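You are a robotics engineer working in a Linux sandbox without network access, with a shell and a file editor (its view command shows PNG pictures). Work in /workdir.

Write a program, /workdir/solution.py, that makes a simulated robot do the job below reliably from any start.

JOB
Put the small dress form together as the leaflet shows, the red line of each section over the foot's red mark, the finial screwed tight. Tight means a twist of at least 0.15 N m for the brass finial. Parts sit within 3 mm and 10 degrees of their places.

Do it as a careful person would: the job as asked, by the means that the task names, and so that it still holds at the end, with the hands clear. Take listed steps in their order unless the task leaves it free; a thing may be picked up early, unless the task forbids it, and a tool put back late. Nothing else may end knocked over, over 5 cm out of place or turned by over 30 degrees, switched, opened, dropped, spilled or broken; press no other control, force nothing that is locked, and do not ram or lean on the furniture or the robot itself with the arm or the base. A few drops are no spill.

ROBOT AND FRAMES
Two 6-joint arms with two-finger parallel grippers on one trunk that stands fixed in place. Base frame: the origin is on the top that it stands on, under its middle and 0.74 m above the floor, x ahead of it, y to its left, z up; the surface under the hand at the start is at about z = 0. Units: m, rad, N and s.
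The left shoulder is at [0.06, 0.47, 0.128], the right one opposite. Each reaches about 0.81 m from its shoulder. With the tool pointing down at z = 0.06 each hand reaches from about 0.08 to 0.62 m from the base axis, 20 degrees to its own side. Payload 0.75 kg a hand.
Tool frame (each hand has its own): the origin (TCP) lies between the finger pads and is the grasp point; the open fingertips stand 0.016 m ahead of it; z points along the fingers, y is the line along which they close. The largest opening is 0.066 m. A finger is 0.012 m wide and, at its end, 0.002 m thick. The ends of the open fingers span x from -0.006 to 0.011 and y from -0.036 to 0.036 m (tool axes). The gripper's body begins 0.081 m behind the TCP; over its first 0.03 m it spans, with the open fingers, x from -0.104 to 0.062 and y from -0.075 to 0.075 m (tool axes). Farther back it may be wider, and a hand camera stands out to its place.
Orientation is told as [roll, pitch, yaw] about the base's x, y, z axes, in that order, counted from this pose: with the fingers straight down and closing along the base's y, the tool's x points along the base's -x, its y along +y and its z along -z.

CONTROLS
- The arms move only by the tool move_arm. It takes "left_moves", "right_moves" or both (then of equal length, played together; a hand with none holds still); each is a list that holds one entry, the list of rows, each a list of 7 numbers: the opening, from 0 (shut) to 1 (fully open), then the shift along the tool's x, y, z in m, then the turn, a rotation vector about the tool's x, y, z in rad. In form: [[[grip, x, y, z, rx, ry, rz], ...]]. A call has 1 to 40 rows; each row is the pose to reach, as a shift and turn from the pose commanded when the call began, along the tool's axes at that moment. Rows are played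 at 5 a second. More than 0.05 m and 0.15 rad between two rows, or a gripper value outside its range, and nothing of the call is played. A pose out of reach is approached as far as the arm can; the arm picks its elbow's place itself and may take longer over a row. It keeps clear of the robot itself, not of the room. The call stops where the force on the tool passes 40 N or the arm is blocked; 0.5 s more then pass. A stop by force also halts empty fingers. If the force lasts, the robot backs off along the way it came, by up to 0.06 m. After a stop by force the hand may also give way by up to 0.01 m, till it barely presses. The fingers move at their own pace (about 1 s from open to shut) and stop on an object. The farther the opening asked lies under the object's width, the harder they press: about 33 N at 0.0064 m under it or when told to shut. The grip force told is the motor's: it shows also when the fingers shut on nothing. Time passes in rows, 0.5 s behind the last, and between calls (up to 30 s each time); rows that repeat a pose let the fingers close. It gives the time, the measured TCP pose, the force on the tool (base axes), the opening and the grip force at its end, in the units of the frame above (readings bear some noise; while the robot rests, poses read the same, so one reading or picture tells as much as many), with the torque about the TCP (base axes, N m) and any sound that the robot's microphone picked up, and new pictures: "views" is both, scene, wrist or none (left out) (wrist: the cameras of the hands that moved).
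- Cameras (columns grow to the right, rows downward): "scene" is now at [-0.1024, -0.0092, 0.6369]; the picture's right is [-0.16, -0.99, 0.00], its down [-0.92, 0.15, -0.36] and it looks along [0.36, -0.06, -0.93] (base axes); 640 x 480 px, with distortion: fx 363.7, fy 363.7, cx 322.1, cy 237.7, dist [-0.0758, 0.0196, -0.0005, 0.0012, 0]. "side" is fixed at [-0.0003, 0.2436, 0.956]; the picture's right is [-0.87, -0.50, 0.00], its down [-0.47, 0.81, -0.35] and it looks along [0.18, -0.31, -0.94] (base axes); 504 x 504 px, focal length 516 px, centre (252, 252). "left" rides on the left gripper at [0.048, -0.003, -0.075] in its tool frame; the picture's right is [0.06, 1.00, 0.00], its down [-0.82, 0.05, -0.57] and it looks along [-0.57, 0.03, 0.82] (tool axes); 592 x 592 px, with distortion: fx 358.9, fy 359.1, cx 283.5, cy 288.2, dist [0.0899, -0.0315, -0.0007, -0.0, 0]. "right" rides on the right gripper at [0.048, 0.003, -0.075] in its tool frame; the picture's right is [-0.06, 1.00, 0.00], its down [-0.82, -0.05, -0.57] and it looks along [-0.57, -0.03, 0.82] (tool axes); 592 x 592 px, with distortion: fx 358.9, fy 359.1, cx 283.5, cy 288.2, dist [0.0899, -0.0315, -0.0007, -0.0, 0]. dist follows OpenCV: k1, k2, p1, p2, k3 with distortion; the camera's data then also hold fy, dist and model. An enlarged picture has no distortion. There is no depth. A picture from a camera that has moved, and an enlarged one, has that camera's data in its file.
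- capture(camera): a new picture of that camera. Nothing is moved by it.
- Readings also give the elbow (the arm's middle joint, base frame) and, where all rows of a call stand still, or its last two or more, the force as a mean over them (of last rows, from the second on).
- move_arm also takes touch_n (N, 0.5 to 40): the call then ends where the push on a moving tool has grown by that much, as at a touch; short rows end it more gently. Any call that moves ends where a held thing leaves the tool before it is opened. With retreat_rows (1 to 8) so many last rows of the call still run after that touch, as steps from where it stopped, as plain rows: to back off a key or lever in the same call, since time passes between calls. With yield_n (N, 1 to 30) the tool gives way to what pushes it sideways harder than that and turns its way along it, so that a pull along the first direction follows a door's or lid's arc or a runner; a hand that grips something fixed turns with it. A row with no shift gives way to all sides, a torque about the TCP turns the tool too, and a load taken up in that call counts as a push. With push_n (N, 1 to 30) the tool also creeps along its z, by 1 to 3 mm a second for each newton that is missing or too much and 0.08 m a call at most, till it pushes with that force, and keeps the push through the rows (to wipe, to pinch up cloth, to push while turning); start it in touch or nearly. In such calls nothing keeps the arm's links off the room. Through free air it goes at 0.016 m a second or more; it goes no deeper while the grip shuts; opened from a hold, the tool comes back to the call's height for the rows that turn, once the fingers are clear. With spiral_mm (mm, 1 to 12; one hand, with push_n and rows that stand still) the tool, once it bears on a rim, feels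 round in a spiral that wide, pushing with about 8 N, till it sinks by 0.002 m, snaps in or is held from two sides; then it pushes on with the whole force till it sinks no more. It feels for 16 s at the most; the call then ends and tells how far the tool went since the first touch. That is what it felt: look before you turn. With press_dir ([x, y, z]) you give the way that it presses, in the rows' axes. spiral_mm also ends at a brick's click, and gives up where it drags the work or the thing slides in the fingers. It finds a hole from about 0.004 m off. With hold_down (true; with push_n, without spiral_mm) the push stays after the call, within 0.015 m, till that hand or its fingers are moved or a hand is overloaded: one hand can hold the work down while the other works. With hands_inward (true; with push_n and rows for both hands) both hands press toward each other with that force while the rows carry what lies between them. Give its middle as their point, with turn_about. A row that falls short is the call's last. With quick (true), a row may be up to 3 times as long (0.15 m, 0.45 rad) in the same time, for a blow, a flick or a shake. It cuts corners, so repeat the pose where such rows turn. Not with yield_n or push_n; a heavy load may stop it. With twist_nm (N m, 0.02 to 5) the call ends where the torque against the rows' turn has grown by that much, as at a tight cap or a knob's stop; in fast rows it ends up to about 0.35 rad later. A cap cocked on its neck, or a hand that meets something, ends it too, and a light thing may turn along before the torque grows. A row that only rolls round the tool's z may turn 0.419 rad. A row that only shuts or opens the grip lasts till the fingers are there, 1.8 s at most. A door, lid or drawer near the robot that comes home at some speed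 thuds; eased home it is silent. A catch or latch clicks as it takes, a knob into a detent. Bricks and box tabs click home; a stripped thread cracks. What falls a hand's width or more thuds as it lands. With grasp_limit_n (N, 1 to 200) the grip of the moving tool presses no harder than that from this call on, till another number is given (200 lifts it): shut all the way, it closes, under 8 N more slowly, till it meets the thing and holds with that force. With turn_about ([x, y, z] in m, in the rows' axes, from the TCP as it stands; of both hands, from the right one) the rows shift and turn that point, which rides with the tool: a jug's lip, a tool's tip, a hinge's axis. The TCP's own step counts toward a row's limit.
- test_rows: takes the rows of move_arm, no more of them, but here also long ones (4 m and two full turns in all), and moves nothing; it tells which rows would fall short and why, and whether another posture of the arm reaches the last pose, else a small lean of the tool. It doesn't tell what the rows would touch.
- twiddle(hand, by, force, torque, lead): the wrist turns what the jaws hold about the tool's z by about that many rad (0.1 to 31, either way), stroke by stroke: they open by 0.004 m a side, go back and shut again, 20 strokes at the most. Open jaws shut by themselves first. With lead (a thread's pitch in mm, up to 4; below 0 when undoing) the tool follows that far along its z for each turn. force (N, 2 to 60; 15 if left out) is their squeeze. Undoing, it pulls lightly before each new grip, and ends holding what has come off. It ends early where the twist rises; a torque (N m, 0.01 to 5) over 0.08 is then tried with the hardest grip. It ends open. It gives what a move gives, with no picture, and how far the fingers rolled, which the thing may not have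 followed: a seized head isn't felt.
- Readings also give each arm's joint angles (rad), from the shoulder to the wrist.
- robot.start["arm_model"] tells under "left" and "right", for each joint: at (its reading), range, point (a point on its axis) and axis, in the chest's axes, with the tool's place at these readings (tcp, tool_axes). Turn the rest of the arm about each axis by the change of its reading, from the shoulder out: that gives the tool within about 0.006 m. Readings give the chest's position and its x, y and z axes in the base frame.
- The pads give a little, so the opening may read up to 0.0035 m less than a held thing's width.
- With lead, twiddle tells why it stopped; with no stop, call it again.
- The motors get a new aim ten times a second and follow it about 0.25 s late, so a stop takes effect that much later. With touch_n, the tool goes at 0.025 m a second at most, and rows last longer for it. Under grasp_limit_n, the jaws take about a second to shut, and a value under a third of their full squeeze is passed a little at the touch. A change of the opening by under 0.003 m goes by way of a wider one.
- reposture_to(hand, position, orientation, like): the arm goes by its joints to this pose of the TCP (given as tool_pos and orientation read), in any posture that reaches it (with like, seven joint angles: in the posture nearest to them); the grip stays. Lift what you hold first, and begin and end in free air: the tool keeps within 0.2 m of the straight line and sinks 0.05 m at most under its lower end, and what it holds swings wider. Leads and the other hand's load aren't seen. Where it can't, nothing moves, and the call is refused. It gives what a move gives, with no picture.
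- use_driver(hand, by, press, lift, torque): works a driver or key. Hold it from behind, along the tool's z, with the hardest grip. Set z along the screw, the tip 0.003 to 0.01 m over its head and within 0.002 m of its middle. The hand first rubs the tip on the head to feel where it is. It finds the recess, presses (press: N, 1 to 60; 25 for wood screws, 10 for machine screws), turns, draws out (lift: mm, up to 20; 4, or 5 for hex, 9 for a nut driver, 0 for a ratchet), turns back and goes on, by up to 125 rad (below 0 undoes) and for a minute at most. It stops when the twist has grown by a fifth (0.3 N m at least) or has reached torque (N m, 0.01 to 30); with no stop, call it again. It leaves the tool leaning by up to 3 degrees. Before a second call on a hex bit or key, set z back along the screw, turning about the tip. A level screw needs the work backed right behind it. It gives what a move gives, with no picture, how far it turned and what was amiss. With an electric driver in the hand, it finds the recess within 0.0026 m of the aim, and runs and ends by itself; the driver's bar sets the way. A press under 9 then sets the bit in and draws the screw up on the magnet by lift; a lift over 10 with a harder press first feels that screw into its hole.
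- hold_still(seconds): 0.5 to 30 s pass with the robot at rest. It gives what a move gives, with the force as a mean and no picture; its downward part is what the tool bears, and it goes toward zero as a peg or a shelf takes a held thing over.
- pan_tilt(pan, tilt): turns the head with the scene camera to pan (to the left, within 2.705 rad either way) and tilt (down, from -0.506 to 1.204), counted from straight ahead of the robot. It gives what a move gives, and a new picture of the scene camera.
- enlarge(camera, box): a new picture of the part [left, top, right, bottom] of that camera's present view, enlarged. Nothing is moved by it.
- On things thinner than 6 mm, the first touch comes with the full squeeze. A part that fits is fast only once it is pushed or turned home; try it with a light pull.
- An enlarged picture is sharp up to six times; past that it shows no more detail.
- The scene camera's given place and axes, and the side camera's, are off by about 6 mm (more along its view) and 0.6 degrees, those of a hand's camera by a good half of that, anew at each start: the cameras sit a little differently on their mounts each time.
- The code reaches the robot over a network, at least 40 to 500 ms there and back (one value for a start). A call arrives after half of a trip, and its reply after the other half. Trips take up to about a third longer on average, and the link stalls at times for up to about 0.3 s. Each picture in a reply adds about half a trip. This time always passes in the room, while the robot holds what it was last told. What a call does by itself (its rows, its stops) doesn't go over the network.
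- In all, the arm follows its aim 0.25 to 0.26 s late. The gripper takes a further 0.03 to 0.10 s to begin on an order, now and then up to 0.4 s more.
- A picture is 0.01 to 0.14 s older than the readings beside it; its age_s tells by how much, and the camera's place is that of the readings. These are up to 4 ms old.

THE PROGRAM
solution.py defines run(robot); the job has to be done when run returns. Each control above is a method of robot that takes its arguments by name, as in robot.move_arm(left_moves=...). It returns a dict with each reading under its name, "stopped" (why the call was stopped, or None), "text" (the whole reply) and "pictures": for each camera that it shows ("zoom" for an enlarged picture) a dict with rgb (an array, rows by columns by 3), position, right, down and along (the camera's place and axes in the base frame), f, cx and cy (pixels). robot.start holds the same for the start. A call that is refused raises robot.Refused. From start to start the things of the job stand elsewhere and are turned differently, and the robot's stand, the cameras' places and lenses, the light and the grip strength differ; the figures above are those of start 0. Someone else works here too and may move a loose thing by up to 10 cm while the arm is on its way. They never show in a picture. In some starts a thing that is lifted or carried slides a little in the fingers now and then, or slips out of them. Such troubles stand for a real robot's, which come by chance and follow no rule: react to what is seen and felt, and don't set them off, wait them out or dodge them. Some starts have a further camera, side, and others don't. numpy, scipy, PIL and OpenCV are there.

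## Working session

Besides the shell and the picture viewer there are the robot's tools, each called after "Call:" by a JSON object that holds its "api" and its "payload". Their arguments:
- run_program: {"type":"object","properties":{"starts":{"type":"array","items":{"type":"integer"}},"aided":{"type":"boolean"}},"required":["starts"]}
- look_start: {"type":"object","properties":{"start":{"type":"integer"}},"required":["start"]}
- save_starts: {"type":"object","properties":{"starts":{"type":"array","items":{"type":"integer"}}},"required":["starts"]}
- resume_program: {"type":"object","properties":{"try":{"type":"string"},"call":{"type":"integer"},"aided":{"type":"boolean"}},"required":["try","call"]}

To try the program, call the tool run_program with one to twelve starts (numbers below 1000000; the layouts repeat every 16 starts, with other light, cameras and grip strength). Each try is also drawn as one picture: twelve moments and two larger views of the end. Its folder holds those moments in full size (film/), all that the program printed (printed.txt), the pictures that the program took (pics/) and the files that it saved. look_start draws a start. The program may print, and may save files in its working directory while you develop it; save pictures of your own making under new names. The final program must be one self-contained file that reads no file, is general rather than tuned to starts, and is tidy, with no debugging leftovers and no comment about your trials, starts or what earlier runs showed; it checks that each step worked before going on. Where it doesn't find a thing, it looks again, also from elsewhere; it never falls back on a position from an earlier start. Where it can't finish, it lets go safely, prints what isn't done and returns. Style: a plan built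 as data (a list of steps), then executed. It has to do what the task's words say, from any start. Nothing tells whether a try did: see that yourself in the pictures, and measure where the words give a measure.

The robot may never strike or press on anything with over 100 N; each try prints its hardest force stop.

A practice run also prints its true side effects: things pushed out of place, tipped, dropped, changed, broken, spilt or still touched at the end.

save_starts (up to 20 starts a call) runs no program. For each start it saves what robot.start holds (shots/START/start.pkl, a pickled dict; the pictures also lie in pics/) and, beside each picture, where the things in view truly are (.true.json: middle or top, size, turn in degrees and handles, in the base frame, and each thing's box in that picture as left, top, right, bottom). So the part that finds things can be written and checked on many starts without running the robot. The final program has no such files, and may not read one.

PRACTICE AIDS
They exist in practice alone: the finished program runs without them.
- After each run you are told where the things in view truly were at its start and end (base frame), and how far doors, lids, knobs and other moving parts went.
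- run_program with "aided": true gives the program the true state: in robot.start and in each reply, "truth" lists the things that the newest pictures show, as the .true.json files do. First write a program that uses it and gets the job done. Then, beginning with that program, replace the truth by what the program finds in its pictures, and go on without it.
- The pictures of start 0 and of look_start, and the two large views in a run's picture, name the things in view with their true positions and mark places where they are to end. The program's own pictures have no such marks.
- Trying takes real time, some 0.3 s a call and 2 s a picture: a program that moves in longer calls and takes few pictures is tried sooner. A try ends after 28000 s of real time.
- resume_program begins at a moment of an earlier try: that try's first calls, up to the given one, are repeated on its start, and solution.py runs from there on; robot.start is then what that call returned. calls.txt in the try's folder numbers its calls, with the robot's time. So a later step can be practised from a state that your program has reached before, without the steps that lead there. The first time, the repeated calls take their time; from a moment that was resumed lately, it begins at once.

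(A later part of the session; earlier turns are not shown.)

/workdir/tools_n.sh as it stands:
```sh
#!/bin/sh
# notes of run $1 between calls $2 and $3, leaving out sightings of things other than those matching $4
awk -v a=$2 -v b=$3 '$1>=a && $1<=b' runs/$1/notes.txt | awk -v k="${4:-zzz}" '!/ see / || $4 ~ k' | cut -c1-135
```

```bash
cd /workdir; ./tools_n.sh 033_start102 290 408 'finial'
```

```text
290    see scene finial True 0.61 n28 d0.6 (0.3 -0.0 0.0)(0.0 -0.0 -0.3)
290  choose finial left angle 0 (-0.0 0.0 19.0) direct
290 PICK  finial  1545s
290 APPROACH  finial 1545s
291   grip left 44.7 -> 45.0
292   move left 2 to (319 1 77) err (0.0 -0.3 2.9)(-0.2 0.0 0.1) F (1 0 0)
293    see hand finial True 0.77 n72 d0.7 first 0.77 (-0.1 0.5 -0.1)(-0.0 -0.0 -0.5)
294   move left 1 to (319 2 74) err (-0.3 0.6 0.3)(-0.0 0.0 -0.1) F (-0 1 -1)
295   move left 1 to (319 2 22) err (0.3 0.2 2.5)(-0.3 -0.1 -0.1) F (-1 2 -1)
296   move left 1 to (318 2 17) err (-0.7 0.6 -1.6)(0.2 0.1 -0.1) F (-1 2 -1)
297   move left 1 to (320 1 21) err (1.2 -0.9 1.5)(-0.2 -0.1 0.4) F (0 -3 0)
298   move left 1 to (319 1 19) err (0.5 -0.7 0.2)(-0.2 0.0 0.2) F (2 -2 0)
299   grip left 0.0 -> 24.8
300   move left 1 to (319 3 52) err (-0.5 2.1 -5.9)(0.7 0.3 0.0) F (-0 -1 -1)
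301    see hand finial True 0.79 n66 d1.9 first 0.79 (-0.2 0.9 1.6)(0.0 -0.4 0.0)
301 START_THREAD left finial 1574s
301 BRING_OVER left finial 1574s
302   move left 2 to (177 50 312) err (-0.3 0.2 2.1)(-0.3 -0.0 0.1) F (1 -2 0)
302 LINE_UP left finial 1587s
303    see hand finial True 0.70 n53 d1.1 first 0.68 (-0.4 -0.2 0.6)(-0.2 -0.5 -0.1)
304    see scene finial True 0.93 n32 d0.6 (0.0 0.0 0.0)(-0.1 0.1 0.3)
305   move left 1 to (177 49 306) err (0.1 -0.8 -0.4)(0.0 -0.1 -0.1) F (0 -2 1)
305 LINE_UP left finial 1594s
306    see hand finial True 0.73 n55 d1.1 first 0.70 (-0.1 -0.0 0.1)(-0.1 -0.1 0.1)
307   move left 1 to (178 49 300) err (1.0 -1.2 -3.1)(0.2 0.2 0.0) F (1 -4 1)
308   move left 1 to (178 51 303) err (0.6 0.7 0.5)(-0.1 0.0 0.0) F (1 -2 1)
309   move left 1 to (177 51 303) err (-0.1 0.5 0.7)(-0.1 -0.1 -0.1) F (1 -1 -1)
310   move left 1 to (177 51 295) err (-0.5 0.9 2.4)(-0.3 -0.1 0.1) F (0 -2 4)
310 LINE_UP left finial 1614s
311    see hand finial True 0.89 n46 d1.1 first 0.74 (5.5 3.3 -8.0)(0.4 -0.9 0.1)
311   height finial (5.2 3.0 -1.3)(0.4 -1.0 -0.2)
312   move left 1 to (177 50 308) err (0.4 -1.5 -1.3)(0.3 0.0 0.1) F (-0 0 -0)
312 BRING_OVER left finial 1622s
313   move left 1 to (171 49 319) err (-0.8 1.0 1.6)(-0.1 0.0 -0.3) F (1 -1 0)
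313 LINE_UP left finial 1626s
314    see hand finial True 0.82 n51 d1.1 first 0.73 (6.5 3.9 -10.0)(1.7 -2.6 -0.1)
315    see scene finial None 0.18 n33 d0.8 (0.1 -0.6 0.4)(1.5 -0.7 -2.7)
316   move left 1 to (167 45 325) err (0.2 0.3 -0.0)(0.1 0.0 0.3) F (-2 4 -5)
316 LINE_UP left finial 1634s
317    see hand finial True 0.82 n47 d1.2 (-0.0 0.1 -0.1)(0.2 0.1 -0.0)
318   move left 1 to (167 43 319) err (0.4 -1.8 -2.7)(0.2 -0.0 -0.1) F (2 -6 2)
319   move left 1 to (166 45 322) err (-0.1 0.1 0.6)(-0.2 0.0 0.2) F (2 -5 3)
320   move left 1 to (167 45 312) err (0.1 0.7 0.1)(-0.0 -0.1 -0.2) F (0 -1 0)
320 LINE_UP left finial 1644s
321    see hand finial True 0.75 n49 d1.2 first 0.75 (0.0 0.0 0.0)(0.0 0.1 0.0)
321   height finial (0.3 0.4 4.5)(0.1 0.0 -0.2)
321 RUN_DOWN left finial 1647s
322   roll False 0.12 q5 2.74 (166.7 45.7 311.7) T 0.03 F (-1 1 -1) w24.4
322 GRIP_ANEW left finial 1654s
323   grip left 40.0 -> 39.4
324   roll False  q5 -2.74 (166.8 44.5 309.3) T 0.02 F (-0 -0 -0) w39.4
325    see hand finial False 0.17 n67 d1.2 (-0.4 -0.0 -0.5)(1.8 0.3 -0.1)
325 TROUBLE the finial isn't on the stud
325 RECOVER 1664s
325 LET_GO left 1664s
326   grip left 40.0 -> 39.4
327   move left 1 to (169 47 330) err (0.6 1.2 0.8)(0.0 0.1 -0.2) F (2 -4 3)
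328   move left 1 to (330 471 278) err (0.4 0.8 0.4)(-0.1 -0.3 -0.2) F (0 1 1)
328 SCREW_ON finial 1676s
328 CHECK_TABLE 1676s
330   height finial (0.1 0.2 3.7)(-0.1 0.0 -0.0)
330 APPROACH  finial 1680s
331   grip left 44.7 -> 44.5
332   move left 2 to (140 85 303) err (0.4 0.9 -0.1)(-0.1 0.1 -0.1) F (1 1 -0)
333    see hand finial False 0.14 n71 d1.3 first 0.13 (-0.5 4.5 -5.5)(-0.6 2.7 0.4)
333    cand finial 0.00
333   find finial False (176 50 291) tilt 0
333 TROUBLE the finial isn't where it was
333 RECOVER 1695s
334   move left 1 to (330 471 279) err (-0.1 0.3 0.8)(0.1 -0.3 0.2) F (-1 1 -1)
334 SCREW_ON finial 1703s
334 FIND_ON_BASE finial 1703s
335 CHECK_TABLE 1705s
337 SEARCH finial 1710s
338   move left 1 to (127 202 89) err (-0.7 0.3 1.1)(-0.2 -0.0 -0.2) F (-1 2 0)
339    cast (4.96 0.00 0.09)
339    cand finial -0.00
339   find finial False (176 50 291) tilt 0
340   move left 1 to (330 469 275) err (0.3 -0.7 -2.5)(0.1 0.5 -0.1) F (-1 -0 -1)
341   move right 1 to (134 -103 87) err (-0.1 -0.1 -0.1)(-0.1 -0.0 -0.3) F (0 -0 -0)
342    cast (4.93 0.04 0.14)
342    cand finial 0.00
342   find finial False (176 50 291) tilt 0
343   move right 1 to (330 -470 278) err (0.7 -0.7 0.4)(0.3 -0.2 0.3) F (1 0 0)
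344   move right 1 to (44 -107 146) err (-0.5 -0.6 0.1)(-0.0 0.1 0.0) F (0 -1 -0)
345    cast (4.86 0.03 0.14)
345    cand finial 0.63
345    see hand finial True 0.71 n38 d8.1 first 0.63 (-0.2 -1.0 0.4)(-1.3 0.4 1.2)
345   find finial True (72 263 17) tilt 80
346   move right 1 to (329 -469 278) err (-0.5 0.4 0.4)(0.1 -0.1 -0.1) F (-1 0 -1)
346 FETCH finial 1770s
346 BRING_WITHIN_REACH finial 1770s
346   awkward finial 0.58
346 STAND_UP finial 1770s
346  choose finial left angle 45 (0.0 7.8 24.3) (80 240 8)
346 PICK  finial  1776s
346 APPROACH  finial 1776s
347   grip left 44.7 -> 44.5
348   move left 1 to (109 273 70) err (-0.5 0.7 -1.8)(0.2 0.1 0.1) F (1 -0 -1)
349    see hand finial True 0.83 n108 d4.7 (-0.2 -8.3 4.3)(0.0 -4.7 -10.6)
349 TROUBLE the finial leans otherwise than it seemed
349 RECOVER 1789s
350   move left 1 to (330 470 278) err (-0.2 -0.4 0.4)(0.0 -0.0 0.1) F (0 -2 -1)
350 SCREW_ON finial 1794s
350 CHECK_TABLE 1794s
352    see scene finial True 0.69 n35 d0.5 (-0.1 -0.2 -0.0)(11.2 -0.2 2.6)
352 FETCH finial 1797s
352 BRING_WITHIN_REACH finial 1797s
352   awkward finial 0.58
352 STAND_UP finial 1797s
352  choose finial left angle -30 (0.0 5.5 26.0) (80 240 8)
352 PICK  finial  1803s
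352 APPROACH  finial 1803s
353   grip left 44.7 -> 44.5
354   move left 1 to (120 250 68) err (0.6 0.3 -0.3)(0.3 -0.0 -0.2) F (0 -1 -0)
355    see hand finial True 0.85 n65 d0.7 first 0.77 (-0.3 -0.1 -0.5)(-0.0 -0.9 -0.1)
356   move left 1 to (119 249 70) err (0.1 -0.5 0.3)(-0.0 0.2 0.2) F (-0 -1 -1)
357   move left 1 to (80 252 30) err (-0.4 0.2 0.1)(0.0 0.1 0.0) F (0 0 -0)
358   grip left 0.0 -> 26.0
359   move left 1 to (80 251 71) err (0.3 -0.5 0.7)(-0.2 -0.0 -0.0) F (1 -0 -1)
360    see hand finial True 0.84 n55 d2.0 first 0.74 (0.3 0.1 0.2)(-0.4 -1.8 -2.1)
360 SET_DOWN left  1834s
361   move left 1 to (85 237 73) err (0.4 -0.1 0.4)(-0.3 -0.1 -0.1) F (-0 0 -1)
362    see hand finial True 0.94 n50 d1.1 (-0.1 -0.0 -0.2)(-0.4 -0.6 -0.1)
363   move left 1 to (84 237 38) err (-0.2 -0.4 -0.2)(0.2 0.1 -0.1) F (0 -1 -1)
364   move left 1 to (85 237 34) err (-0.0 0.4 1.0)(-0.2 0.0 -0.1) F (0 -0 4)
364 LET_GO left 1856s
365   grip left 66.0 -> 65.8
366   move left 1 to (108 223 81) err (1.1 -0.2 -0.5)(0.1 -0.2 0.2) F (-0 -0 -1)
367    see hand finial True 0.94 n67 d1.8 (-0.3 0.1 -2.3)(-0.5 0.2 -0.1)
368   move left 1 to (329 470 278) err (-0.6 -0.1 0.4)(0.1 -0.2 -0.1) F (-0 0 -2)
368 CHECK_TABLE 1870s
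370    see scene finial True 0.75 n36 d0.5 (0.4 -0.1 0.0)(0.0 -0.0 0.1)
370  choose finial left angle 0 (0.0 -0.0 19.0) direct
370 PICK  finial  1874s
370 APPROACH  finial 1874s
371   grip left 44.7 -> 44.9
372   move left 1 to (80 241 80) err (-0.1 0.2 -1.6)(0.5 -0.0 0.0) F (-0 -2 -2)
373    see hand finial True 0.93 n72 d0.6 (0.2 0.1 0.2)(0.1 -0.0 0.3)
374   move left 1 to (80 240 27) err (-0.3 -0.6 -0.1)(-0.1 -0.0 0.1) F (0 0 -1)
375   grip left 0.0 -> 25.3
376   move left 1 to (80 240 67) err (0.0 0.2 0.3)(-0.2 0.1 0.0) F (-0 -0 -1)
377    see hand finial True 0.80 n52 d1.9 first 0.78 (0.1 0.4 1.3)(-0.1 0.1 -0.1)
377 START_THREAD left finial 1897s
377 BRING_OVER left finial 1897s
378   move left 3 to (177 50 312) err (0.7 0.8 0.1)(0.0 -0.1 -0.2) F (-0 0 0)
378 LINE_UP left finial 1912s
379    see hand finial True 0.82 n58 d1.1 first 0.78 (-0.0 0.1 0.3)(1.2 -0.2 0.0)
381   move left 1 to (177 48 305) err (0.4 -1.5 -3.0)(0.3 0.3 0.1) F (0 -4 1)
382   move left 1 to (176 50 308) err (-0.2 0.3 0.2)(0.1 0.1 0.1) F (-0 1 -2)
382 LINE_UP left finial 1922s
383    see hand finial True 0.82 n63 d1.1 (0.0 -0.1 -0.1)(0.2 -0.1 0.1)
384   move left 1 to (177 49 305) err (0.5 0.2 0.9)(-0.1 -0.1 0.2) F (2 -4 3)
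385   move left 1 to (176 50 296) err (-0.2 0.5 1.6)(-0.3 0.0 -0.1) F (-0 1 -4)
385 LINE_UP left finial 1931s
386    see hand finial True 0.93 n50 d1.1 first 0.77 (0.1 -6.9 -7.9)(-0.7 -0.7 0.1)
386   height finial (-0.3 -6.7 -2.1)(-0.8 -0.8 -0.4)
387   move left 1 to (176 50 311) err (-0.3 0.1 1.0)(-0.1 -0.0 -0.2) F (-1 -0 0)
387 BRING_OVER left finial 1938s
388   move left 1 to (176 57 319) err (-0.3 0.8 0.2)(0.0 0.0 -0.1) F (-1 2 -4)
388 LINE_UP left finial 1941s
389    see hand finial True 0.65 n58 d1.2 first 0.65 (0.1 -0.3 0.2)(-0.2 0.6 0.2)
390    see scene finial None 0.00 n0 d0.7 (3.5 4.8 3.4)(-0.0 -0.0 0.0)
391   move left 1 to (177 56 317) err (0.1 0.5 0.5)(-0.1 0.0 -0.0) F (-0 0 -2)
391 LINE_UP left finial 1949s
392    see hand finial True 0.70 n58 d1.2 first 0.63 (0.1 -0.6 -0.7)(-0.3 0.1 0.1)
393   move left 1 to (176 57 313) err (-0.4 0.4 0.5)(-0.0 -0.1 -0.1) F (-1 3 -4)
394   move left 1 to (177 56 303) err (0.5 -0.8 0.3)(-0.0 0.0 0.3) F (-0 0 -1)
394 LINE_UP left finial 1957s
395    see hand finial True 0.70 n60 d1.2 first 0.67 (0.0 -0.5 -0.6)(-0.2 0.0 -0.0)
395   height finial (0.7 -1.4 4.0)(-0.3 0.0 0.1)
395 RUN_DOWN left finial 1959s
396   roll False 0.12 q5 2.74 (177.1 55.4 302.3) T 0.02 F (1 -4 2) w24.8
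396 GRIP_ANEW left finial 1963s
397   grip left 40.0 -> 39.8
398   roll False  q5 -2.74 (177.0 55.0 300.4) T -0.03 F (1 -2 1) w39.8
399    see hand finial False 0.41 n92 d1.2 (-1.5 -4.4 -6.1)(1.4 0.2 -0.4)
399 TROUBLE the finial isn't on the stud
399 RECOVER 1971s
399 LET_GO left 1971s
400   grip left 40.0 -> 39.8
401   move left 1 to (177 56 343) err (-0.0 0.3 2.5)(-0.4 -0.1 -0.0) F (1 -3 2)
402   move left 1 to (330 471 278) err (-0.3 0.7 0.6)(0.0 -0.0 0.1) F (1 1 1)
402 SCREW_ON finial 1983s
402 CHECK_TABLE 1983s
404   height finial (0.4 -0.5 3.6)(0.2 0.2 0.0)
404 APPROACH  finial 1986s
405   grip left 44.7 -> 44.7
406   move left 1 to (150 92 303) err (-0.5 0.9 0.4)(-0.1 0.1 -0.0) F (-1 2 -3)
407    see hand finial False 0.23 n98 d1.2 first 0.11 (-6.5 -5.9 3.6)(2.3 -0.1 -0.7)
407    cand finial 0.00
407   find finial False (177 49 291) tilt 0
407 TROUBLE the finial isn't where it was
407 RECOVER 1996s
408   move left 1 to (330 471 278) err (-0.3 0.5 0.6)(0.0 -0.1 -0.1) F (1 1 2)
408 SCREW_ON finial 2003s
408 FIND_ON_BASE finial 2003s
```

```bash
cd /workdir; cat src/m_work.py
```

```text
# ---------------------------------------------------------------- looking, taking and putting down

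class Worker:
    """The robot's plain skills."""

    def __init__(self, robot):
        self.cell = Cell(robot)
        self.belief, self.things, self.hands = self.cell.belief, self.cell.things, self.cell.hands

    def travel(self, hand, T):
        """Goes there round everything, giving the more room the less the arm is known."""
        goal = hand.joints(T)
        if goal is None:
            raise Trouble(f"the {hand.side} hand can't reach that far")
        margin = 16 * MM + min(self.belief.doubt(hand.tool, self.cell.foot, np.zeros(3)), 20 * MM)
        hand.follow(Room(self.cell, hand).route(goal, hand.width, hand.held, margin))

    def withdraw(self, hand):
        if apart(hand.T, hand.rest) > 50 * MM:
            self.travel(hand, hand.rest)
        hand.regain_aim()

    def clear_view(self):
        """Draws both hands up and back from the table before anything is known of it."""
        for hand in self.hands:
            hand.regain_aim()
            hand.follow([np.linspace(hand.q, hand.joints(hand.rest), 25)])

    def survey(self):
        cell, plain = self.cell, self.cell.aim_head()
        cell.learn_cast(plain)
        view = cell.overview(3, 2)
        for thing in self.things.values():
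            cell.find(plain if thing.name == "leaflet" else view, thing)
        if not cell.foot.found:
            raise Trouble("the foot isn't found")
        cell.ground(*cell.found())
        if cell.pole.found and self.things["pole board"].found:
            cell.rests = inverse(self.things["pole board"].T) @ cell.pole.T
        cell.find_clutter(plain)

    def viewpoints(self, hand, point, distance, azimuths):
        """Tool poses, with room around them, from which the hand's camera looks at the point along those azimuths."""
        room = Room(self.cell, hand)
        margin = 20 * MM + self.belief.doubt(hand.tool, self.cell.foot, np.zeros(3)) / 2
        for azimuth, tilt in itertools.product(azimuths, (0, 25 * DEG, -25 * DEG)):
            R = pointing(azimuth, tilt)
            T = pose(R, point - R @ apply(hand.mount, UP * distance))
            q = hand.joints(T)
            if strain(q) < 0.7 and room.gap(q, OPENING) > min(margin, 28 * MM):
                yield T

    def view_from(self, hand, T):
        self.travel(hand, T)
        view = self.cell.capture(hand)
        self.cell.learn_cast(view)
        self.cell.look(view, self.cell.found())
        return view

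    def calibrate(self, side):
        """Shows the things to the hand's camera from postures far apart, which teaches the arm's errors."""
        cell, hand, visited = self.cell, next(hand for hand in self.hands if hand.side == side), []
        near = sorted((t for t in cell.found() if t.name in GRIPS), key=lambda t: norm(t.middle - hand.base[:3, 3]))
        for rank, thing in enumerate([cell.foot, *near[:1], cell.foot, *near[1:3]]):
            facing = heading(thing.middle - hand.base[:3, 3])
            azimuths = facing + np.arange(-4, 5) * 30 * DEG * (rank > 0)
            options = list(self.viewpoints(hand, thing.middle, 0.24 if rank else 0.32, np.unique(azimuths)))
            if options:
                T = max(options, key=lambda T: min((norm(hand.joints(T) - q) for q in visited), default=0))
                self.view_from(hand, T)
                visited.append(hand.q)
        self.withdraw(hand)

    def confirm_front(self, thing):
        """Looks at the side where the red line should be, unless enough of it has been seen."""
        for hand in sorted(self.hands, key=lambda hand: norm(thing.middle - hand.base[:3, 3])):
            if len(thing.shape.red) and thing.front < 25:
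                azimuths = heading(thing.T[:3, 1]) + np.array([0, 180, 35, -35, 145, -145]) * DEG
                for T in itertools.islice(self.viewpoints(hand, thing.middle, 0.22, azimuths), 1):
                    self.view_from(hand, T)
                    self.withdraw(hand)

    def check_table(self):
        """Makes sure that the loose things lie where they are believed to, and finds those that don't."""
        cell = self.cell
        loose = [thing for thing in self.things.values() if thing.parent is None and thing.name != "leaflet"]
        missing = cell.look(cell.overview(2, 1), [thing for thing in loose if thing.found])
        if missing or not all(thing.found for thing in loose):
            view = cell.overview(3, 2)
            for thing in cell.look(view, missing):
                if thing.name in FLAT:
                    cell.sight(view, thing, pushed(thing))
                else:
                    thing.found = False
            for thing in loose:
                if not thing.found:
                    cell.find(view, thing)
                    cell.ground(thing)

    def search(self, thing):
        """Looks for the thing with the hands' cameras, first where it was last known."""
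        spots = [np.array([x, y, 0]) for x in (0.05, 0.33) for y in (-0.25, 0, 0.25)]
        for spot in [thing.middle * [1, 1, 0], *sorted(spots, key=lambda spot: norm(spot - thing.middle))]:
            for hand in sorted(self.hands, key=lambda hand: norm(spot - hand.base[:3, 3]))[:1 + (abs(spot[1]) < 0.12)]:
                azimuths = heading(spot - hand.base[:3, 3]) + np.array([0, 40, -40]) * DEG
                for T in itertools.islice(self.viewpoints(hand, spot, 0.27, azimuths), 1):
                    self.cell.find(self.view_from(hand, T), thing)
                    self.withdraw(hand)
                    if thing.found:
                        self.cell.ground(thing)
                        return
        raise Trouble(f"the {thing.name} isn't found")

    def inspect(self, hand, thing):
        """Looks at the thing from near by before it is touched. Raises unless it lies about as was planned for."""
        cell, view, axis = self.cell, self.cell.capture(hand), thing.T[:3, 2]
        if not cell.sight(view, thing, cell.leaning(thing)):
            cell.find(view, thing)
            cell.ground(thing)
            raise Trouble(f"the {thing.name} isn't where it was")
        cell.look(view, [other for other in cell.found() if other is not thing])
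        cell.ground(thing)
        if angle_between(axis, thing.T[:3, 2]) > 8 * DEG:
            raise Trouble(f"the {thing.name} leans otherwise than it seemed")

    def approach(self, hold, thing):
        """Brings the open hand round the thing, after a look at it from near by."""
        hand = hold.hand

        def standoff():
            gap, T = Room(self.cell, hand, **{thing.name: None}).standoff(thing.T @ hold.grasp, hold.opening)
            if gap <= 0:
                raise Trouble(f"there is no room to take the {thing.name}")
            return T

        hand.open_to(hold.opening)
        self.travel(hand, standoff())
        self.inspect(hand, thing)
        hand.settle(standoff(), 2 * MM, 2)
        hand.settle(thing.T @ hold.grasp, 0.9 * MM, 4)

    def pick(self, hold, thing, lift):
        hand = hold.hand
        thing.failed.append((hand, hold.grasp))
        self.approach(hold, thing)
        hand.open_to(0)
        if not -9 * MM < hand.width - hold.width < 4 * MM:
            raise Trouble(f"the fingers closed to {hand.width / MM:.0f} mm on the {thing.name}")
        self.belief.attach(thing, hand.tool)
        hand.held, hand.taken_at = thing, hand.T
        self.belief.loosen(thing, 1.5 * MM, 3 * DEG, hand.T)
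        hand.glide(shifted(hand.T, UP * lift))
        self.check_hold(hand)
        thing.failed.pop()

    def check_hold(self, hand):
        """Measures how the thing sits in the fingers, where it may have slid. Returns the picture."""
        thing, view = hand.held, self.cell.capture(hand)
        if hand.width < 4 * MM:
            hand.lose_load()
            raise Trouble(f"the {thing.name} has slipped out")
        self.belief.loosen(thing, np.array([1, 0.3, 1]) * MM, np.array([0.5, 1.5, 0.5]) * DEG, hand.T)
        swung = 3 if thing.name == "finial" else 14
        upset = np.array([7, 1, 7]) * MM, np.array([3, swung, 6]) * DEG, hand.T
        if not self.cell.sight(view, thing, upset, np.array([0, 8, 16]) * MM):
            raise Trouble(f"the {thing.name} isn't seen in the fingers")
        return view

    def between_fingers(self, hand):
        return [thing for thing in self.cell.found() if norm(thing.middle - hand.T[:3, 3]) < 25 * MM]

    def let_go(self, hand, parent=None):
        """Opens the fingers and backs away from what is between them."""
        thing = hand.held
        hand.held = None
        if thing:
            self.belief.attach(thing, parent)
            self.belief.loosen(thing, 1.5 * MM, 3 * DEG, thing.T)
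        room = Room(self.cell, hand, **{t.name: None for t in [thing, *self.between_fingers(hand)] if t})
        hand.open_to(OPENING if room.gap(hand.q, OPENING, grasping=True) > 5 * MM else hand.opening)
        gap, T = room.standoff(hand.T, hand.opening)
        for way in ([T] if gap > 0 else []) + [shifted(hand.T, -hand.T[:3, 2] * back * MM) for back in (40, 20)]:
            if hand.line(hand.T, way) is not None:
                hand.glide(way)
                break

    def set_down(self, hand, T):
        thing = hand.held
        self.travel(hand, shifted(T, UP * Chooser.LIFT) @ inverse(thing.local))
        view = self.check_hold(hand)
        self.cell.look(view, [other for other in self.cell.found() if other is not thing])
        hand.settle(shifted(T, UP * 5 * MM) @ inverse(thing.local), 2 * MM, 2)
        hand.glide(shifted(T, -UP * 0.5 * MM) @ inverse(thing.local), 0.15, free=False)
        self.let_go(hand)
        self.cell.sight(self.cell.capture(hand), thing, self.cell.leaning(thing))
        self.cell.ground(thing)

    def put_back(self, hand):
        """Lowers the held thing to the place that it was taken from, or till it touches."""
        self.travel(hand, shifted(hand.taken_at, UP * Chooser.LIFT))
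        hand.glide(hand.taken_at, 0.15, free=False, touch_n=12)

    def choose_push(self, thing, pushes):
        """The hand, its first pose and the shift for the cheapest of the pushes (cost, point on its line, shift)."""
        cell, X = self.cell, apply(thing.T, thing.shape.cloud)
        riders = {other.name: None for other in cell.riding_on(thing)}
        rooms = {hand: (Room(cell, hand), Room(cell, hand, **riders)) for hand in self.hands}
        height = X[:, 2].min() + (4.5 * MM if thing.name in FLAT else min(thing.shape.height / 2, 9 * MM))
        leans, options = list(itertools.product((45, 25), (0, 20, -20, 45, -45))), []
        if np.ptp(X[:, 2]) < 25 * MM:
            leans += [(0, 0), *itertools.product((45, 25), (85, -85))]
        for cost, point, shift in pushes:
            tips, way = np.array([*point[:2], height]), unit(shift)
            behind = np.max((tips - X[norm(np.cross(X - tips, way)) < 6 * MM]) @ way, initial=0)
            for hand, (tilt, aside), roll in itertools.product(self.hands, leans, (-90, 90)):
                R = pointing(heading(way) + aside * DEG, tilt * DEG) @ about_z(roll * DEG)
                first = pose(R, tips - way * (behind + 8 * MM) - R[:, 2] * 16 * MM)
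                strains = strain(hand.joints(first)) + strain(hand.joints(shifted(first, shift + way * 8 * MM)))
                options.append((cost + strains + (abs(aside) + 45 - tilt) / 40, hand, first, shift))

        def risk(hand, first, shift):
            gap = rooms[hand][0].standoff(first, 0)[0]
            if gap > 0:
                gap = min(gap, rooms[hand][1].gap_along(first, shifted(first, shift + unit(shift) * 8 * MM), 0))
            return np.exp(-gap / (4 * MM)) if gap > 0 else np.inf

        options = cheapest(options, risk, 8)
        if not options:
            raise Trouble(f"the {thing.name} can't be pushed to a better place")
        return options[0][1:]

    def shifts(self, thing):
        """The shifts over the table that are open to the thing."""
        cell, X = self.cell, apply(thing.T, thing.shape.sample(300))
        room = Room(cell, self.hands[0], **{other.name: None for other in cell.riding_on(thing)})
        least = min(5 * MM, room.distance(X, 0) - MM)
        for azimuth, length in itertools.product(np.arange(24) * 15 * DEG, np.array([15, 24, 33, 42, 60, 80]) * MM):
            shift = level(azimuth) * length
            swept = np.vstack([X + shift * share for share in (0.25, 0.5, 0.75, 1)])
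            on_table = swept[:, 0].min() > TABLE[0, 0] + 25 * MM
            uphill = np.any(cell.floor(swept, 2 * MM) >= swept[:, 2] + 2 * MM)
            if on_table and not uphill and room.distance(swept, 0) > least and room.distance(X + shift, 0) > 5 * MM:
                yield shift

    def push(self, thing, pushes):
        """Pushes the thing over the table with the shut fingertips, and measures it afresh."""
        cell = self.cell
        hand, first, shift = self.choose_push(thing, pushes)
        first, way = inverse(thing.T) @ first, unit(shift)
        hand.open_to(0)
        self.travel(hand, Room(cell, hand).standoff(thing.T @ first, 0)[1])
        if thing in cell.look(cell.capture(hand), cell.found()):
            raise Trouble(f"the {thing.name} isn't where it was")
        hand.settle(thing.T @ first, 1.2 * MM, 3, weights=[0.5, 0.5, 1])
        last = shifted(thing.T @ first, shift + way * 8 * MM)
        hand.glide(last, 0.15, free=False)
        hand.glide(shifted(last, way * np.clip((last - hand.T)[:3, 3] @ way, 0, 10 * MM)), 0.15, free=False)
        thing.local = shifted(thing.local, shift - way * ((last - hand.T)[:3, 3] @ way))
        self.belief.loosen(thing, np.array([5, 5, 0.1]) * MM, np.array([0.1, 0.1, 5]) * DEG, pose(None, thing.middle))
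        hand.glide(shifted(hand.T, -hand.T[:3, 2] * 40 * MM - way * 5 * MM))
        if thing is cell.foot:
            cell.look(cell.capture(hand), cell.riding_on(thing))
        self.withdraw(hand)
        hand.open_to(OPENING)
        if thing is cell.foot:
            view = cell.close_up(*(other.middle for other in cell.riding_on(thing)))
            cell.sight(view, thing, pushed(thing))
            cell.look(view, cell.found())
        else:
            thing.found = False

    def make_room(self, thing, cost):
        """Pushes a thing to where its pose costs less, or at least away from its neighbours and the table's edge."""
        room, X = Room(self.cell, self.hands[0], **{thing.name: None}), apply(thing.T, thing.shape.cloud[::40])

        def price(shift):
            free = min(room.tree.query(X + shift)[0].min(), (X + shift)[:, 0].min() - TABLE[0, 0] - 30 * MM)
            remote = norm((thing.middle + shift)[:2] - [0.2, np.sign(thing.middle[1]) * 0.19])
            there = min(cost(shifted(thing.T, shift)), 7)
            return there + 3 * np.exp(-free / 0.02) + (norm(shift) + 1.3 * remote) / 0.06

        self.push(thing, [(price(shift), thing.middle, shift) for shift in self.shifts(thing)])
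        thing.failed.clear()

    def spin(self, thing, angle):
        """Turns a lying thing by roughly this angle, with a push beside its middle."""
        X, pushes = apply(thing.T, thing.shape.cloud) - thing.middle, []
        for azimuth in heading(thing.T[:3, 2]) + np.arange(4) * np.pi / 2:
            aside = level(azimuth - np.sign(angle) * np.pi / 2)
            length = np.clip(0.45 * abs(angle) / DEG, 10, 32) * MM
            pushes.append((0, thing.middle + aside * 0.55 * (X @ aside).max(), level(azimuth) * length))
        self.push(thing, pushes)

    def choose_tipping(self, thing, T, rooms):
        """The cost, the hand, the face to come down and the tool's roll, for tipping the thing nearer to upright."""
        options = []
        for ahead in [-UP] if T[2, 2] > -0.7 else [np.array([0, side, 0]) for side in (-1, 1)]:
            tipping = Tipping(self.cell, thing, T, ahead)
            swept = np.vstack([apply(tipping.tipped(angle * DEG), thing.shape.cloud[::20]) for angle in (30, 60, 90)])
            free = swept[:, 0].min() > TABLE[0, 0] + 20 * MM and rooms[self.hands[0]].distance(swept, 0) > 3 * MM
            if free and tipping.open_to_fingers():
                for hand, roll in itertools.product(self.hands, (1, -1)):
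                    tools = [shifted(tool, UP * 3 * MM) for tool in tipping.tools(roll)]
                    options.append((max(strain(hand.joints(tool)) for tool in tools), hand, ahead, roll, tools))

        def risk(hand, ahead, roll, tools):
            gap = min(rooms[hand].standoff(tools[0], OPENING)[0], rooms[hand].standoff(tools[-1], OPENING)[0],
                      *(rooms[hand].gap_along(A, B, OPENING) for A, B in zip(tools, tools[1:])))
            return np.exp(-gap / (4 * MM)) if gap > 0 else np.inf

        return (*cheapest(options, risk, 3), (np.inf, None, None, None))[0][:4]

    def help_up(self, thing):
        """Tips a fallen thing nearer to upright, or else turns or pushes it to where that can be done."""
        rooms = {hand: Room(self.cell, hand, **{thing.name: None}) for hand in self.hands}

        def cost(T, angle):
            middle = apply(T, thing.shape.middle)
            return self.choose_tipping(thing, pose(about_z(angle), middle) @ shifted(T, -middle), rooms)[0]

        _, hand, ahead, roll = self.choose_tipping(thing, thing.T, rooms)
        if hand:
            return self.tip(hand, thing, ahead, roll)
        angles = wrap(np.arange(18) * 20 * DEG)
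        usable = np.array([cost(thing.T, angle) < np.inf for angle in angles])
        if usable.any():
            with suppress(Trouble):
                narrow = np.sum([~np.roll(usable, k) for k in (-1, 1)], 0)
                return self.spin(thing, angles[usable][np.argmin((abs(angles) + narrow)[usable])])
        self.make_room(thing, lambda T: min(cost(T, k * np.pi / 2) + abs(k) for k in (0, 1, -1, 2)))

    def tip(self, hand, thing, ahead, roll):
        """Gives a fallen thing a quarter turn over its lower edge."""
        first = Tipping(self.cell, thing, thing.T, ahead).tools(roll)[0]
        hand.open_to(OPENING)
        self.travel(hand, Room(self.cell, hand, **{thing.name: None}).standoff(shifted(first, UP * 3 * MM), OPENING)[1])
        self.inspect(hand, thing)
        tipping = Tipping(self.cell, thing, thing.T, ahead)
        tools = tipping.tools(roll)
        lines = [hand.line(A, B) for A, B in zip(tools, tools[1:])]
        if any(line is None for line in lines):
            raise Trouble(f"the {hand.side} hand can't tip the {thing.name}")
        hand.settle(tools[0], MM, 3)
        thing.found = False
        if tipping.pinched:
            hand.open_to(0)
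        hand.follow([np.vstack(lines)], 0.25, free=False)
        hand.open_to(OPENING)
        hand.glide(shifted(hand.T, -hand.T[:3, 2] * 55 * MM))
        self.withdraw(hand)
```

```bash
cd /workdir; cat src/j_cell.py
```

```text
# ---------------------------------------------------------------- the robot and what it knows of the table

class Cell:
    def __init__(self, robot):
        self.robot, self.belief, self.random = robot, Belief(), np.random.default_rng(0)
        self.things = {name: self.belief.add(Thing(name)) for name in LOOKS}
        self.foot, self.pole = self.things["foot"], self.things["pole"]
        self.hands = [Hand(self, side) for side in ("left", "right")]
        self.head = self.belief.add(Frame(np.eye(4)))
        self.scene = self.belief.add(Camera(np.eye(4), self.head), np.r_[[7 * MM] * 3, [0.7 * DEG] * 3])
        self.lens, self.rests, self.clutter = None, None, np.zeros((0, 3))

    def call(self, control, **arguments):
        try:
            reply = getattr(self.robot, control)(**arguments)
        except self.robot.Refused as refusal:
            raise Trouble(f"{control} was refused: {refusal}") from refusal
        if "left_tool_pos" in reply:
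            for hand in self.hands:
                hand.read(reply)
        return reply

    def found(self):
        return [thing for thing in self.things.values() if thing.found]

    def obstacles(self):
        """The things other than the boards, which count as floor."""
        return [thing for thing in self.found() if thing.looks is not BOARD]

    def riding_on(self, thing):
        """The thing and all that has been put on it."""
        return [thing] + [rider for other in self.found() if other.parent is thing for rider in self.riding_on(other)]

    def fixtures(self):
        """The shapes and poses of the robot's own posts and of the pole's rests."""
        rests = [] if self.rests is None else [(RESTS, self.things["pole board"].T @ self.rests)]
        return [(MAST, np.eye(4)), *rests] + [(PEDESTAL, hand.base) for hand in self.hands]

    def floor(self, X, grown=0.0):
        """The height of the table or of a board under each point."""
        z = np.zeros(len(X))
        for board in self.found():
            if board.looks is BOARD:
                over = np.all(abs(apply(inverse(board.T), X)[:, :2]) < board.shape.box[1, :2] + grown, 1)
                z[over] = board.shape.height
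        return z

    def flat_under(self, X):
        """The height of the floor under these points, or None if a board's edge runs there."""
        low, high = self.floor(X, -3 * MM).min(), self.floor(X, 3 * MM).max()
        return low if low == high else None

    def hiders(self, view, thing=None):
        things = [(t.shape, t.T, 0.7 * MM) for t in self.obstacles() if t is not thing]
        arms = [(shape, T, margin + 2 * MM) for hand in self.hands
                for shape, T, margin in hand.pieces(hand.q, hand.width)[-2 if view.camera is hand.camera else 0:]]
        return things + arms + [(shape, T, MM) for shape, T in self.fixtures()]

    # pictures

    def aim_head(self):
        self.lens = self.call("pan_tilt", pan=0.0, tilt=1.1)["pictures"]["scene"]
        self.head.local = told_pose(self.lens)
        return View(self.lens, self.scene)

    def enlarged(self, corners):
        """The scene camera's picture between two corners, given as slopes to its axis."""
        bent = corners * (1 + self.lens["dist"][0] * np.sum(corners ** 2, 1))[:, None]
        box = bent * self.lens["f"] + [self.lens["cx"], self.lens["cy"]]
        size = np.array(self.lens["rgb"].shape[1::-1])
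        box = np.clip(box + np.maximum(-box[0], 0) - np.maximum(box[1] - size, 0), 0, size)
        picture = self.call("enlarge", camera="scene", box=box.ravel().astype(int).tolist())["pictures"]["zoom"]
        self.head.local = told_pose(picture)
        return picture

    def overview(self, columns, rows):
        """The table as the scene camera shows it, put together from so many enlarged pictures."""
        u, v = np.linspace(-0.78, 0.78, columns + 1), np.linspace(-0.3, 0.48, rows + 1)
        tiles = [self.enlarged(np.array([[u[i] - 0.02, v[k] - 0.015], [u[i + 1] + 0.02, v[k + 1] + 0.015]]))
                 for k in range(rows) for i in range(columns)]
        return View(stitched(tiles), self.scene)

    def close_up(self, *points):
        Y = apply(inverse(self.scene.T), np.array(points))
        slopes = Y[:, :2] / Y[:, 2:]
        half = np.array([4, 3]) * max(0.037, *((np.ptp(slopes, axis=0) + 0.16) / [8, 6]))
        return View(self.enlarged((slopes.min(0) + slopes.max(0)) / 2 + [-half, half]), self.scene)

    def capture(self, hand):
        return View(self.call("capture", camera=hand.side)["pictures"][hand.side], hand.camera)

    # what pictures tell

    def learn_cast(self, view):
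        """Notes in what colour this picture's camera shows the bare table."""
        X = np.array(list(itertools.product(np.arange(0, 0.4, 0.015), np.arange(-0.33, 0.33, 0.015), [0])))
        X = X[(self.floor(X, 10 * MM) == 0) & view.inside(view.project(X))]
        X = X[in_sight(X, view.eye, self.hiders(view))]
        if len(X) > 60:
            view.camera.cast = np.median(view.sample(view.raw_shades, view.project(X)), 0)

    def measure(self, view, thing, hiders, starts, extra=0.0):
        """The best fit of the thing from these starts, if it is a likely one. The extra covariance allows it more."""
        shape, prior = thing.shape, thing.T
        covariance, best = self.belief.covariance(thing, view.camera) + extra, None
        for T in starts:
            trace = view.trace(shape, T, hiders)
            if len(trace) >= 15:
                spot, extent = trace[:, 0].mean(0), norm(trace[:, 0].std(0))
                blur = (0.8 if thing.looks is BOARD else 0.25) * MM
                misfit = scatter(T, blur, blur / extent, T @ pose(None, spot))
                doubt = widest(covariance, T[:3, :3] @ spot)
                if doubt * view.scale(apply(T, spot)) > 2:
                    T, _ = view.slide(T, trace, min(3 * doubt, 0.1), 0.7 * MM + doubt / 12,
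                                      patches(view, thing, T) if doubt > 8 * MM else ())
                fit = view.fit(shape, T, prior, covariance + misfit, hiders, (8, 5, 3, 2, 1.3, 1.3)[2 * (doubt < MM):])
                miss, soften = twist_between(prior, fit.T), np.linalg.inv(np.eye(6) + fit.weight @ misfit)
                likely = fit.count >= 15 and miss @ np.linalg.solve(covariance + misfit, miss) < 40
                if likely and fit.share > (best.share if best else 0.45):
                    best = Sighting(fit.T, soften @ fit.weight, soften @ fit.pull, fit.share, fit.count)
        return best

    def sight(self, view, thing, upset=None, sunk=(0,)):
        """Measures the thing where it is believed to be. Tells whether it is there, or None if it isn't in sight.

        An upset, as the arguments of scatter, is how far it may be off after all. It counts if it fits clearly better,
        and is tried with the thing sunk by each of these depths.
        """
        T, hiders = thing.T, self.hiders(view, thing)
        best = self.measure(view, thing, hiders, [T])
        if upset and not (best and best.share > 0.8):
            _, tilts, about = upset
            steps = itertools.product(*(range(-2, 3) if tilt > 8 * DEG else [0] for tilt in tilts))
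            starts = [shifted(about @ pose(turn(tilts * step)) @ inverse(about) @ T, -UP * depth)
                      for step in steps if norm(step) <= 2 for depth in sunk]
            other = self.measure(view, thing, hiders, starts, scatter(T, *upset))
            share, count = (best.share + 0.08, 0.7 * best.count) if best else (0.5, 0)
            if other and other.share > share and other.count > count:
                best = other
                self.belief.loosen(thing, *upset)
        if not best:
            shown, whole = (len(view.trace(thing.shape, T, some)) for some in (hiders, ()))
            return False if view.inside(view.project(thing.middle)) and shown > max(15, 0.4 * whole) else None
        self.belief.fuse(thing, view.camera, best.T, best.weight, best.pull)
        if len(thing.shape.red):
            self.check_front(view, thing, hiders)
        return True

    def check_front(self, view, thing, hiders):
        """Adds up the evidence for the side that the red line is on, and turns the thing round if it is against."""
        ahead, behind = (red_vote(view, thing.shape, T, hiders) for T in (thing.T, thing.T @ HALF_TURN))
        thing.front = min(thing.front + ahead - behind, 100)
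        if thing.front < -10 and not any(other.parent is thing for other in self.things.values()):
            thing.local, thing.front = thing.local @ HALF_TURN, -thing.front
            self.belief.fade(thing, 0)
            self.belief.loosen(thing, 4 * MM, 4 * DEG, pose(None, thing.middle))
            self.sight(view, thing)

    def look(self, view, things):
        """Measures all these things that the picture shows, and returns those that are missing from it."""
        return [thing for thing in things if thing.name != "leaflet" and self.sight(view, thing) is False]

    def place(self, view, thing, T):
        """Starts afresh with the thing lying where the picture shows it."""
        self.belief.put(thing, T)
        self.belief.loosen(thing, 20 * MM, 10 * DEG, pose(None, thing.middle))
        covariance = self.belief.covariance(thing, view.camera)
        fit = view.fit(thing.shape, T, T, covariance, self.hiders(view, thing), (2, 1.3))
        misfit = scatter(T, *((0.01, 0.1) if thing.name == "leaflet" else (0.5 * MM, 2 * DEG)), T)
        self.belief.fuse(thing, view.camera, fit.T, np.linalg.solve(np.eye(6) + fit.weight @ misfit, fit.weight))
        thing.found = True

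    def even_floor(self, thing):
        """The height of the floor if the thing stands upright where that is even, else None."""
        T, cloud = thing.T, thing.shape.cloud
        if angle_between(T[:3, 2], UP) < 15 * DEG:
            return 0.0 if thing.name in FLAT else self.flat_under(apply(T, cloud[cloud[:, 2] < MM]))

    def leaning(self, thing):
        """The upset of a thing that may lean on a board's edge in another way than is believed."""
        tilt = 11 if self.even_floor(thing) is None else 2
        return 3 * MM, np.array([tilt, tilt, 8]) * DEG, pose(None, thing.middle)

    def ground(self, *things):
        """Takes in that loose things rest on the floor, and that those which stand where it is even stand level."""
        for thing in sorted(things, key=lambda thing: thing.name not in FLAT):
            if thing.found and thing.parent is None and thing is not self.pole:
                T, X, z = thing.T, apply(thing.T, thing.shape.cloud), self.even_floor(thing)
                if z is not None:
                    self.belief.pin(thing, None, pose(swing(T[:3, 2], UP) @ T[:3, :3], [*T[:2, 3], z]),
                                    [1, 1, 0.3 * MM], [0.3 * DEG, 0.3 * DEG, 10], pose(None, T[:3, 3]))
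                else:
                    self.belief.pin(thing, None, shifted(T, -UP * (X[:, 2] - self.floor(X)).min()),
                                    [1, 1, 4 * MM], 10, pose(None, thing.middle))

    def slack(self, view):
        """The covariance that the camera's error adds to a pose."""
        covariance = self.belief.covariance(view.camera)
        return lambda T: lever(T[:3, 3] - view.eye) @ covariance @ lever(T[:3, 3] - view.eye).T

    def drawn(self, view, thing, T):
        """Tells whether what looks like the thing in this pose is rather one of the leaflet's drawings."""
        leaflet, X = self.things["leaflet"], apply(T, thing.shape.sample(100))
        return leaflet.found and in_sight(X, view.eye, [(leaflet.shape, leaflet.T, 8 * MM)]).mean() < 0.7

    def options(self, view, thing):
        """Likeness, pose and middle of the thing wherever it may be and no other thing is."""
        if thing not in view.maps:
            view.maps[thing] = [(score, T, apply(T, thing.shape.middle))
                                for score, T in candidates(view, thing, self.hiders(view, thing), self.slack(view))
                                if not self.drawn(view, thing, T)]
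        taken = [other.middle for other in self.found() if other.looks is thing.looks]
        return [option for option in view.maps[thing] if all(norm((option[2] - at)[:2]) > 22 * MM for at in taken)]

    def best_option(self, view, thing):
        """The likeliest pose that leaves the lost things which look like this one their own places."""
        rivals = [self.options(view, other) for other in self.things.values()
                  if other.looks is thing.looks and other is not thing and not other.found]

        def merit(option):
            left = [[score for score, _, at in rival if norm((at - option[2])[:2]) > 22 * MM] for rival in rivals]
            return option[0] + sum(max([0.45, *scores]) for scores in left)

        return max(self.options(view, thing), key=merit, default=(0.0, None))[:2]

    def find(self, view, thing):
        """Searches the picture for the thing; a small or doubtful one is looked at again from close up."""
        thing.found, thing.front = False, 0.0
        score, T = self.best_option(view, thing)
        if score > 0.3 and view.camera is self.scene and thing.name not in (*FLAT, "pole"):
            if score < 0.8 or not len(thing.shape.red):
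                middle = apply(T, thing.shape.middle)
                view = self.close_up(middle)
                near = [option[:2] for option in self.options(view, thing) if norm((option[2] - middle)[:2]) < 30 * MM]
                score, T = max([refined(view, thing, T, self.hiders(view, thing), self.slack(view)), *near],
                               key=lambda option: option[0])
        if score > (0.25 if thing.name == "leaflet" else 0.5):
            self.place(view, thing, T)
            if score < 0.8 and thing.name not in (*FLAT, "pole"):
                self.sight(view, thing, self.leaning(thing))

    def find_clutter(self, view):
        """Notes large coloured patches that are none of the things, as heaps to keep off."""
        step = 8 * MM
        grid = np.stack(np.meshgrid(np.arange(0, 0.66, step), np.arange(-0.66, 0.66, step), [0.01]), -1)[:, :, 0]
        pixels = view.project(grid)
        coloured = (norm(view.sample(view.shades, pixels)[..., 1:]) > 0.25) & view.inside(pixels)
        coloured &= self.floor(grid.reshape(-1, 3), 15 * MM).reshape(coloured.shape) == 0
        heaps = cv2.morphologyEx(coloured.astype(np.uint8), cv2.MORPH_OPEN, np.ones((9, 9), np.uint8))
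        near = cv2.dilate(heaps, np.ones((11, 11), np.uint8))
        spots = grid[(near > 0) & coloured]
        spots = spots[in_sight(spots, view.eye, self.hiders(view))]
        self.clutter = np.vstack([spots + UP * rise for rise in (0, 0.015, 0.03)])
```

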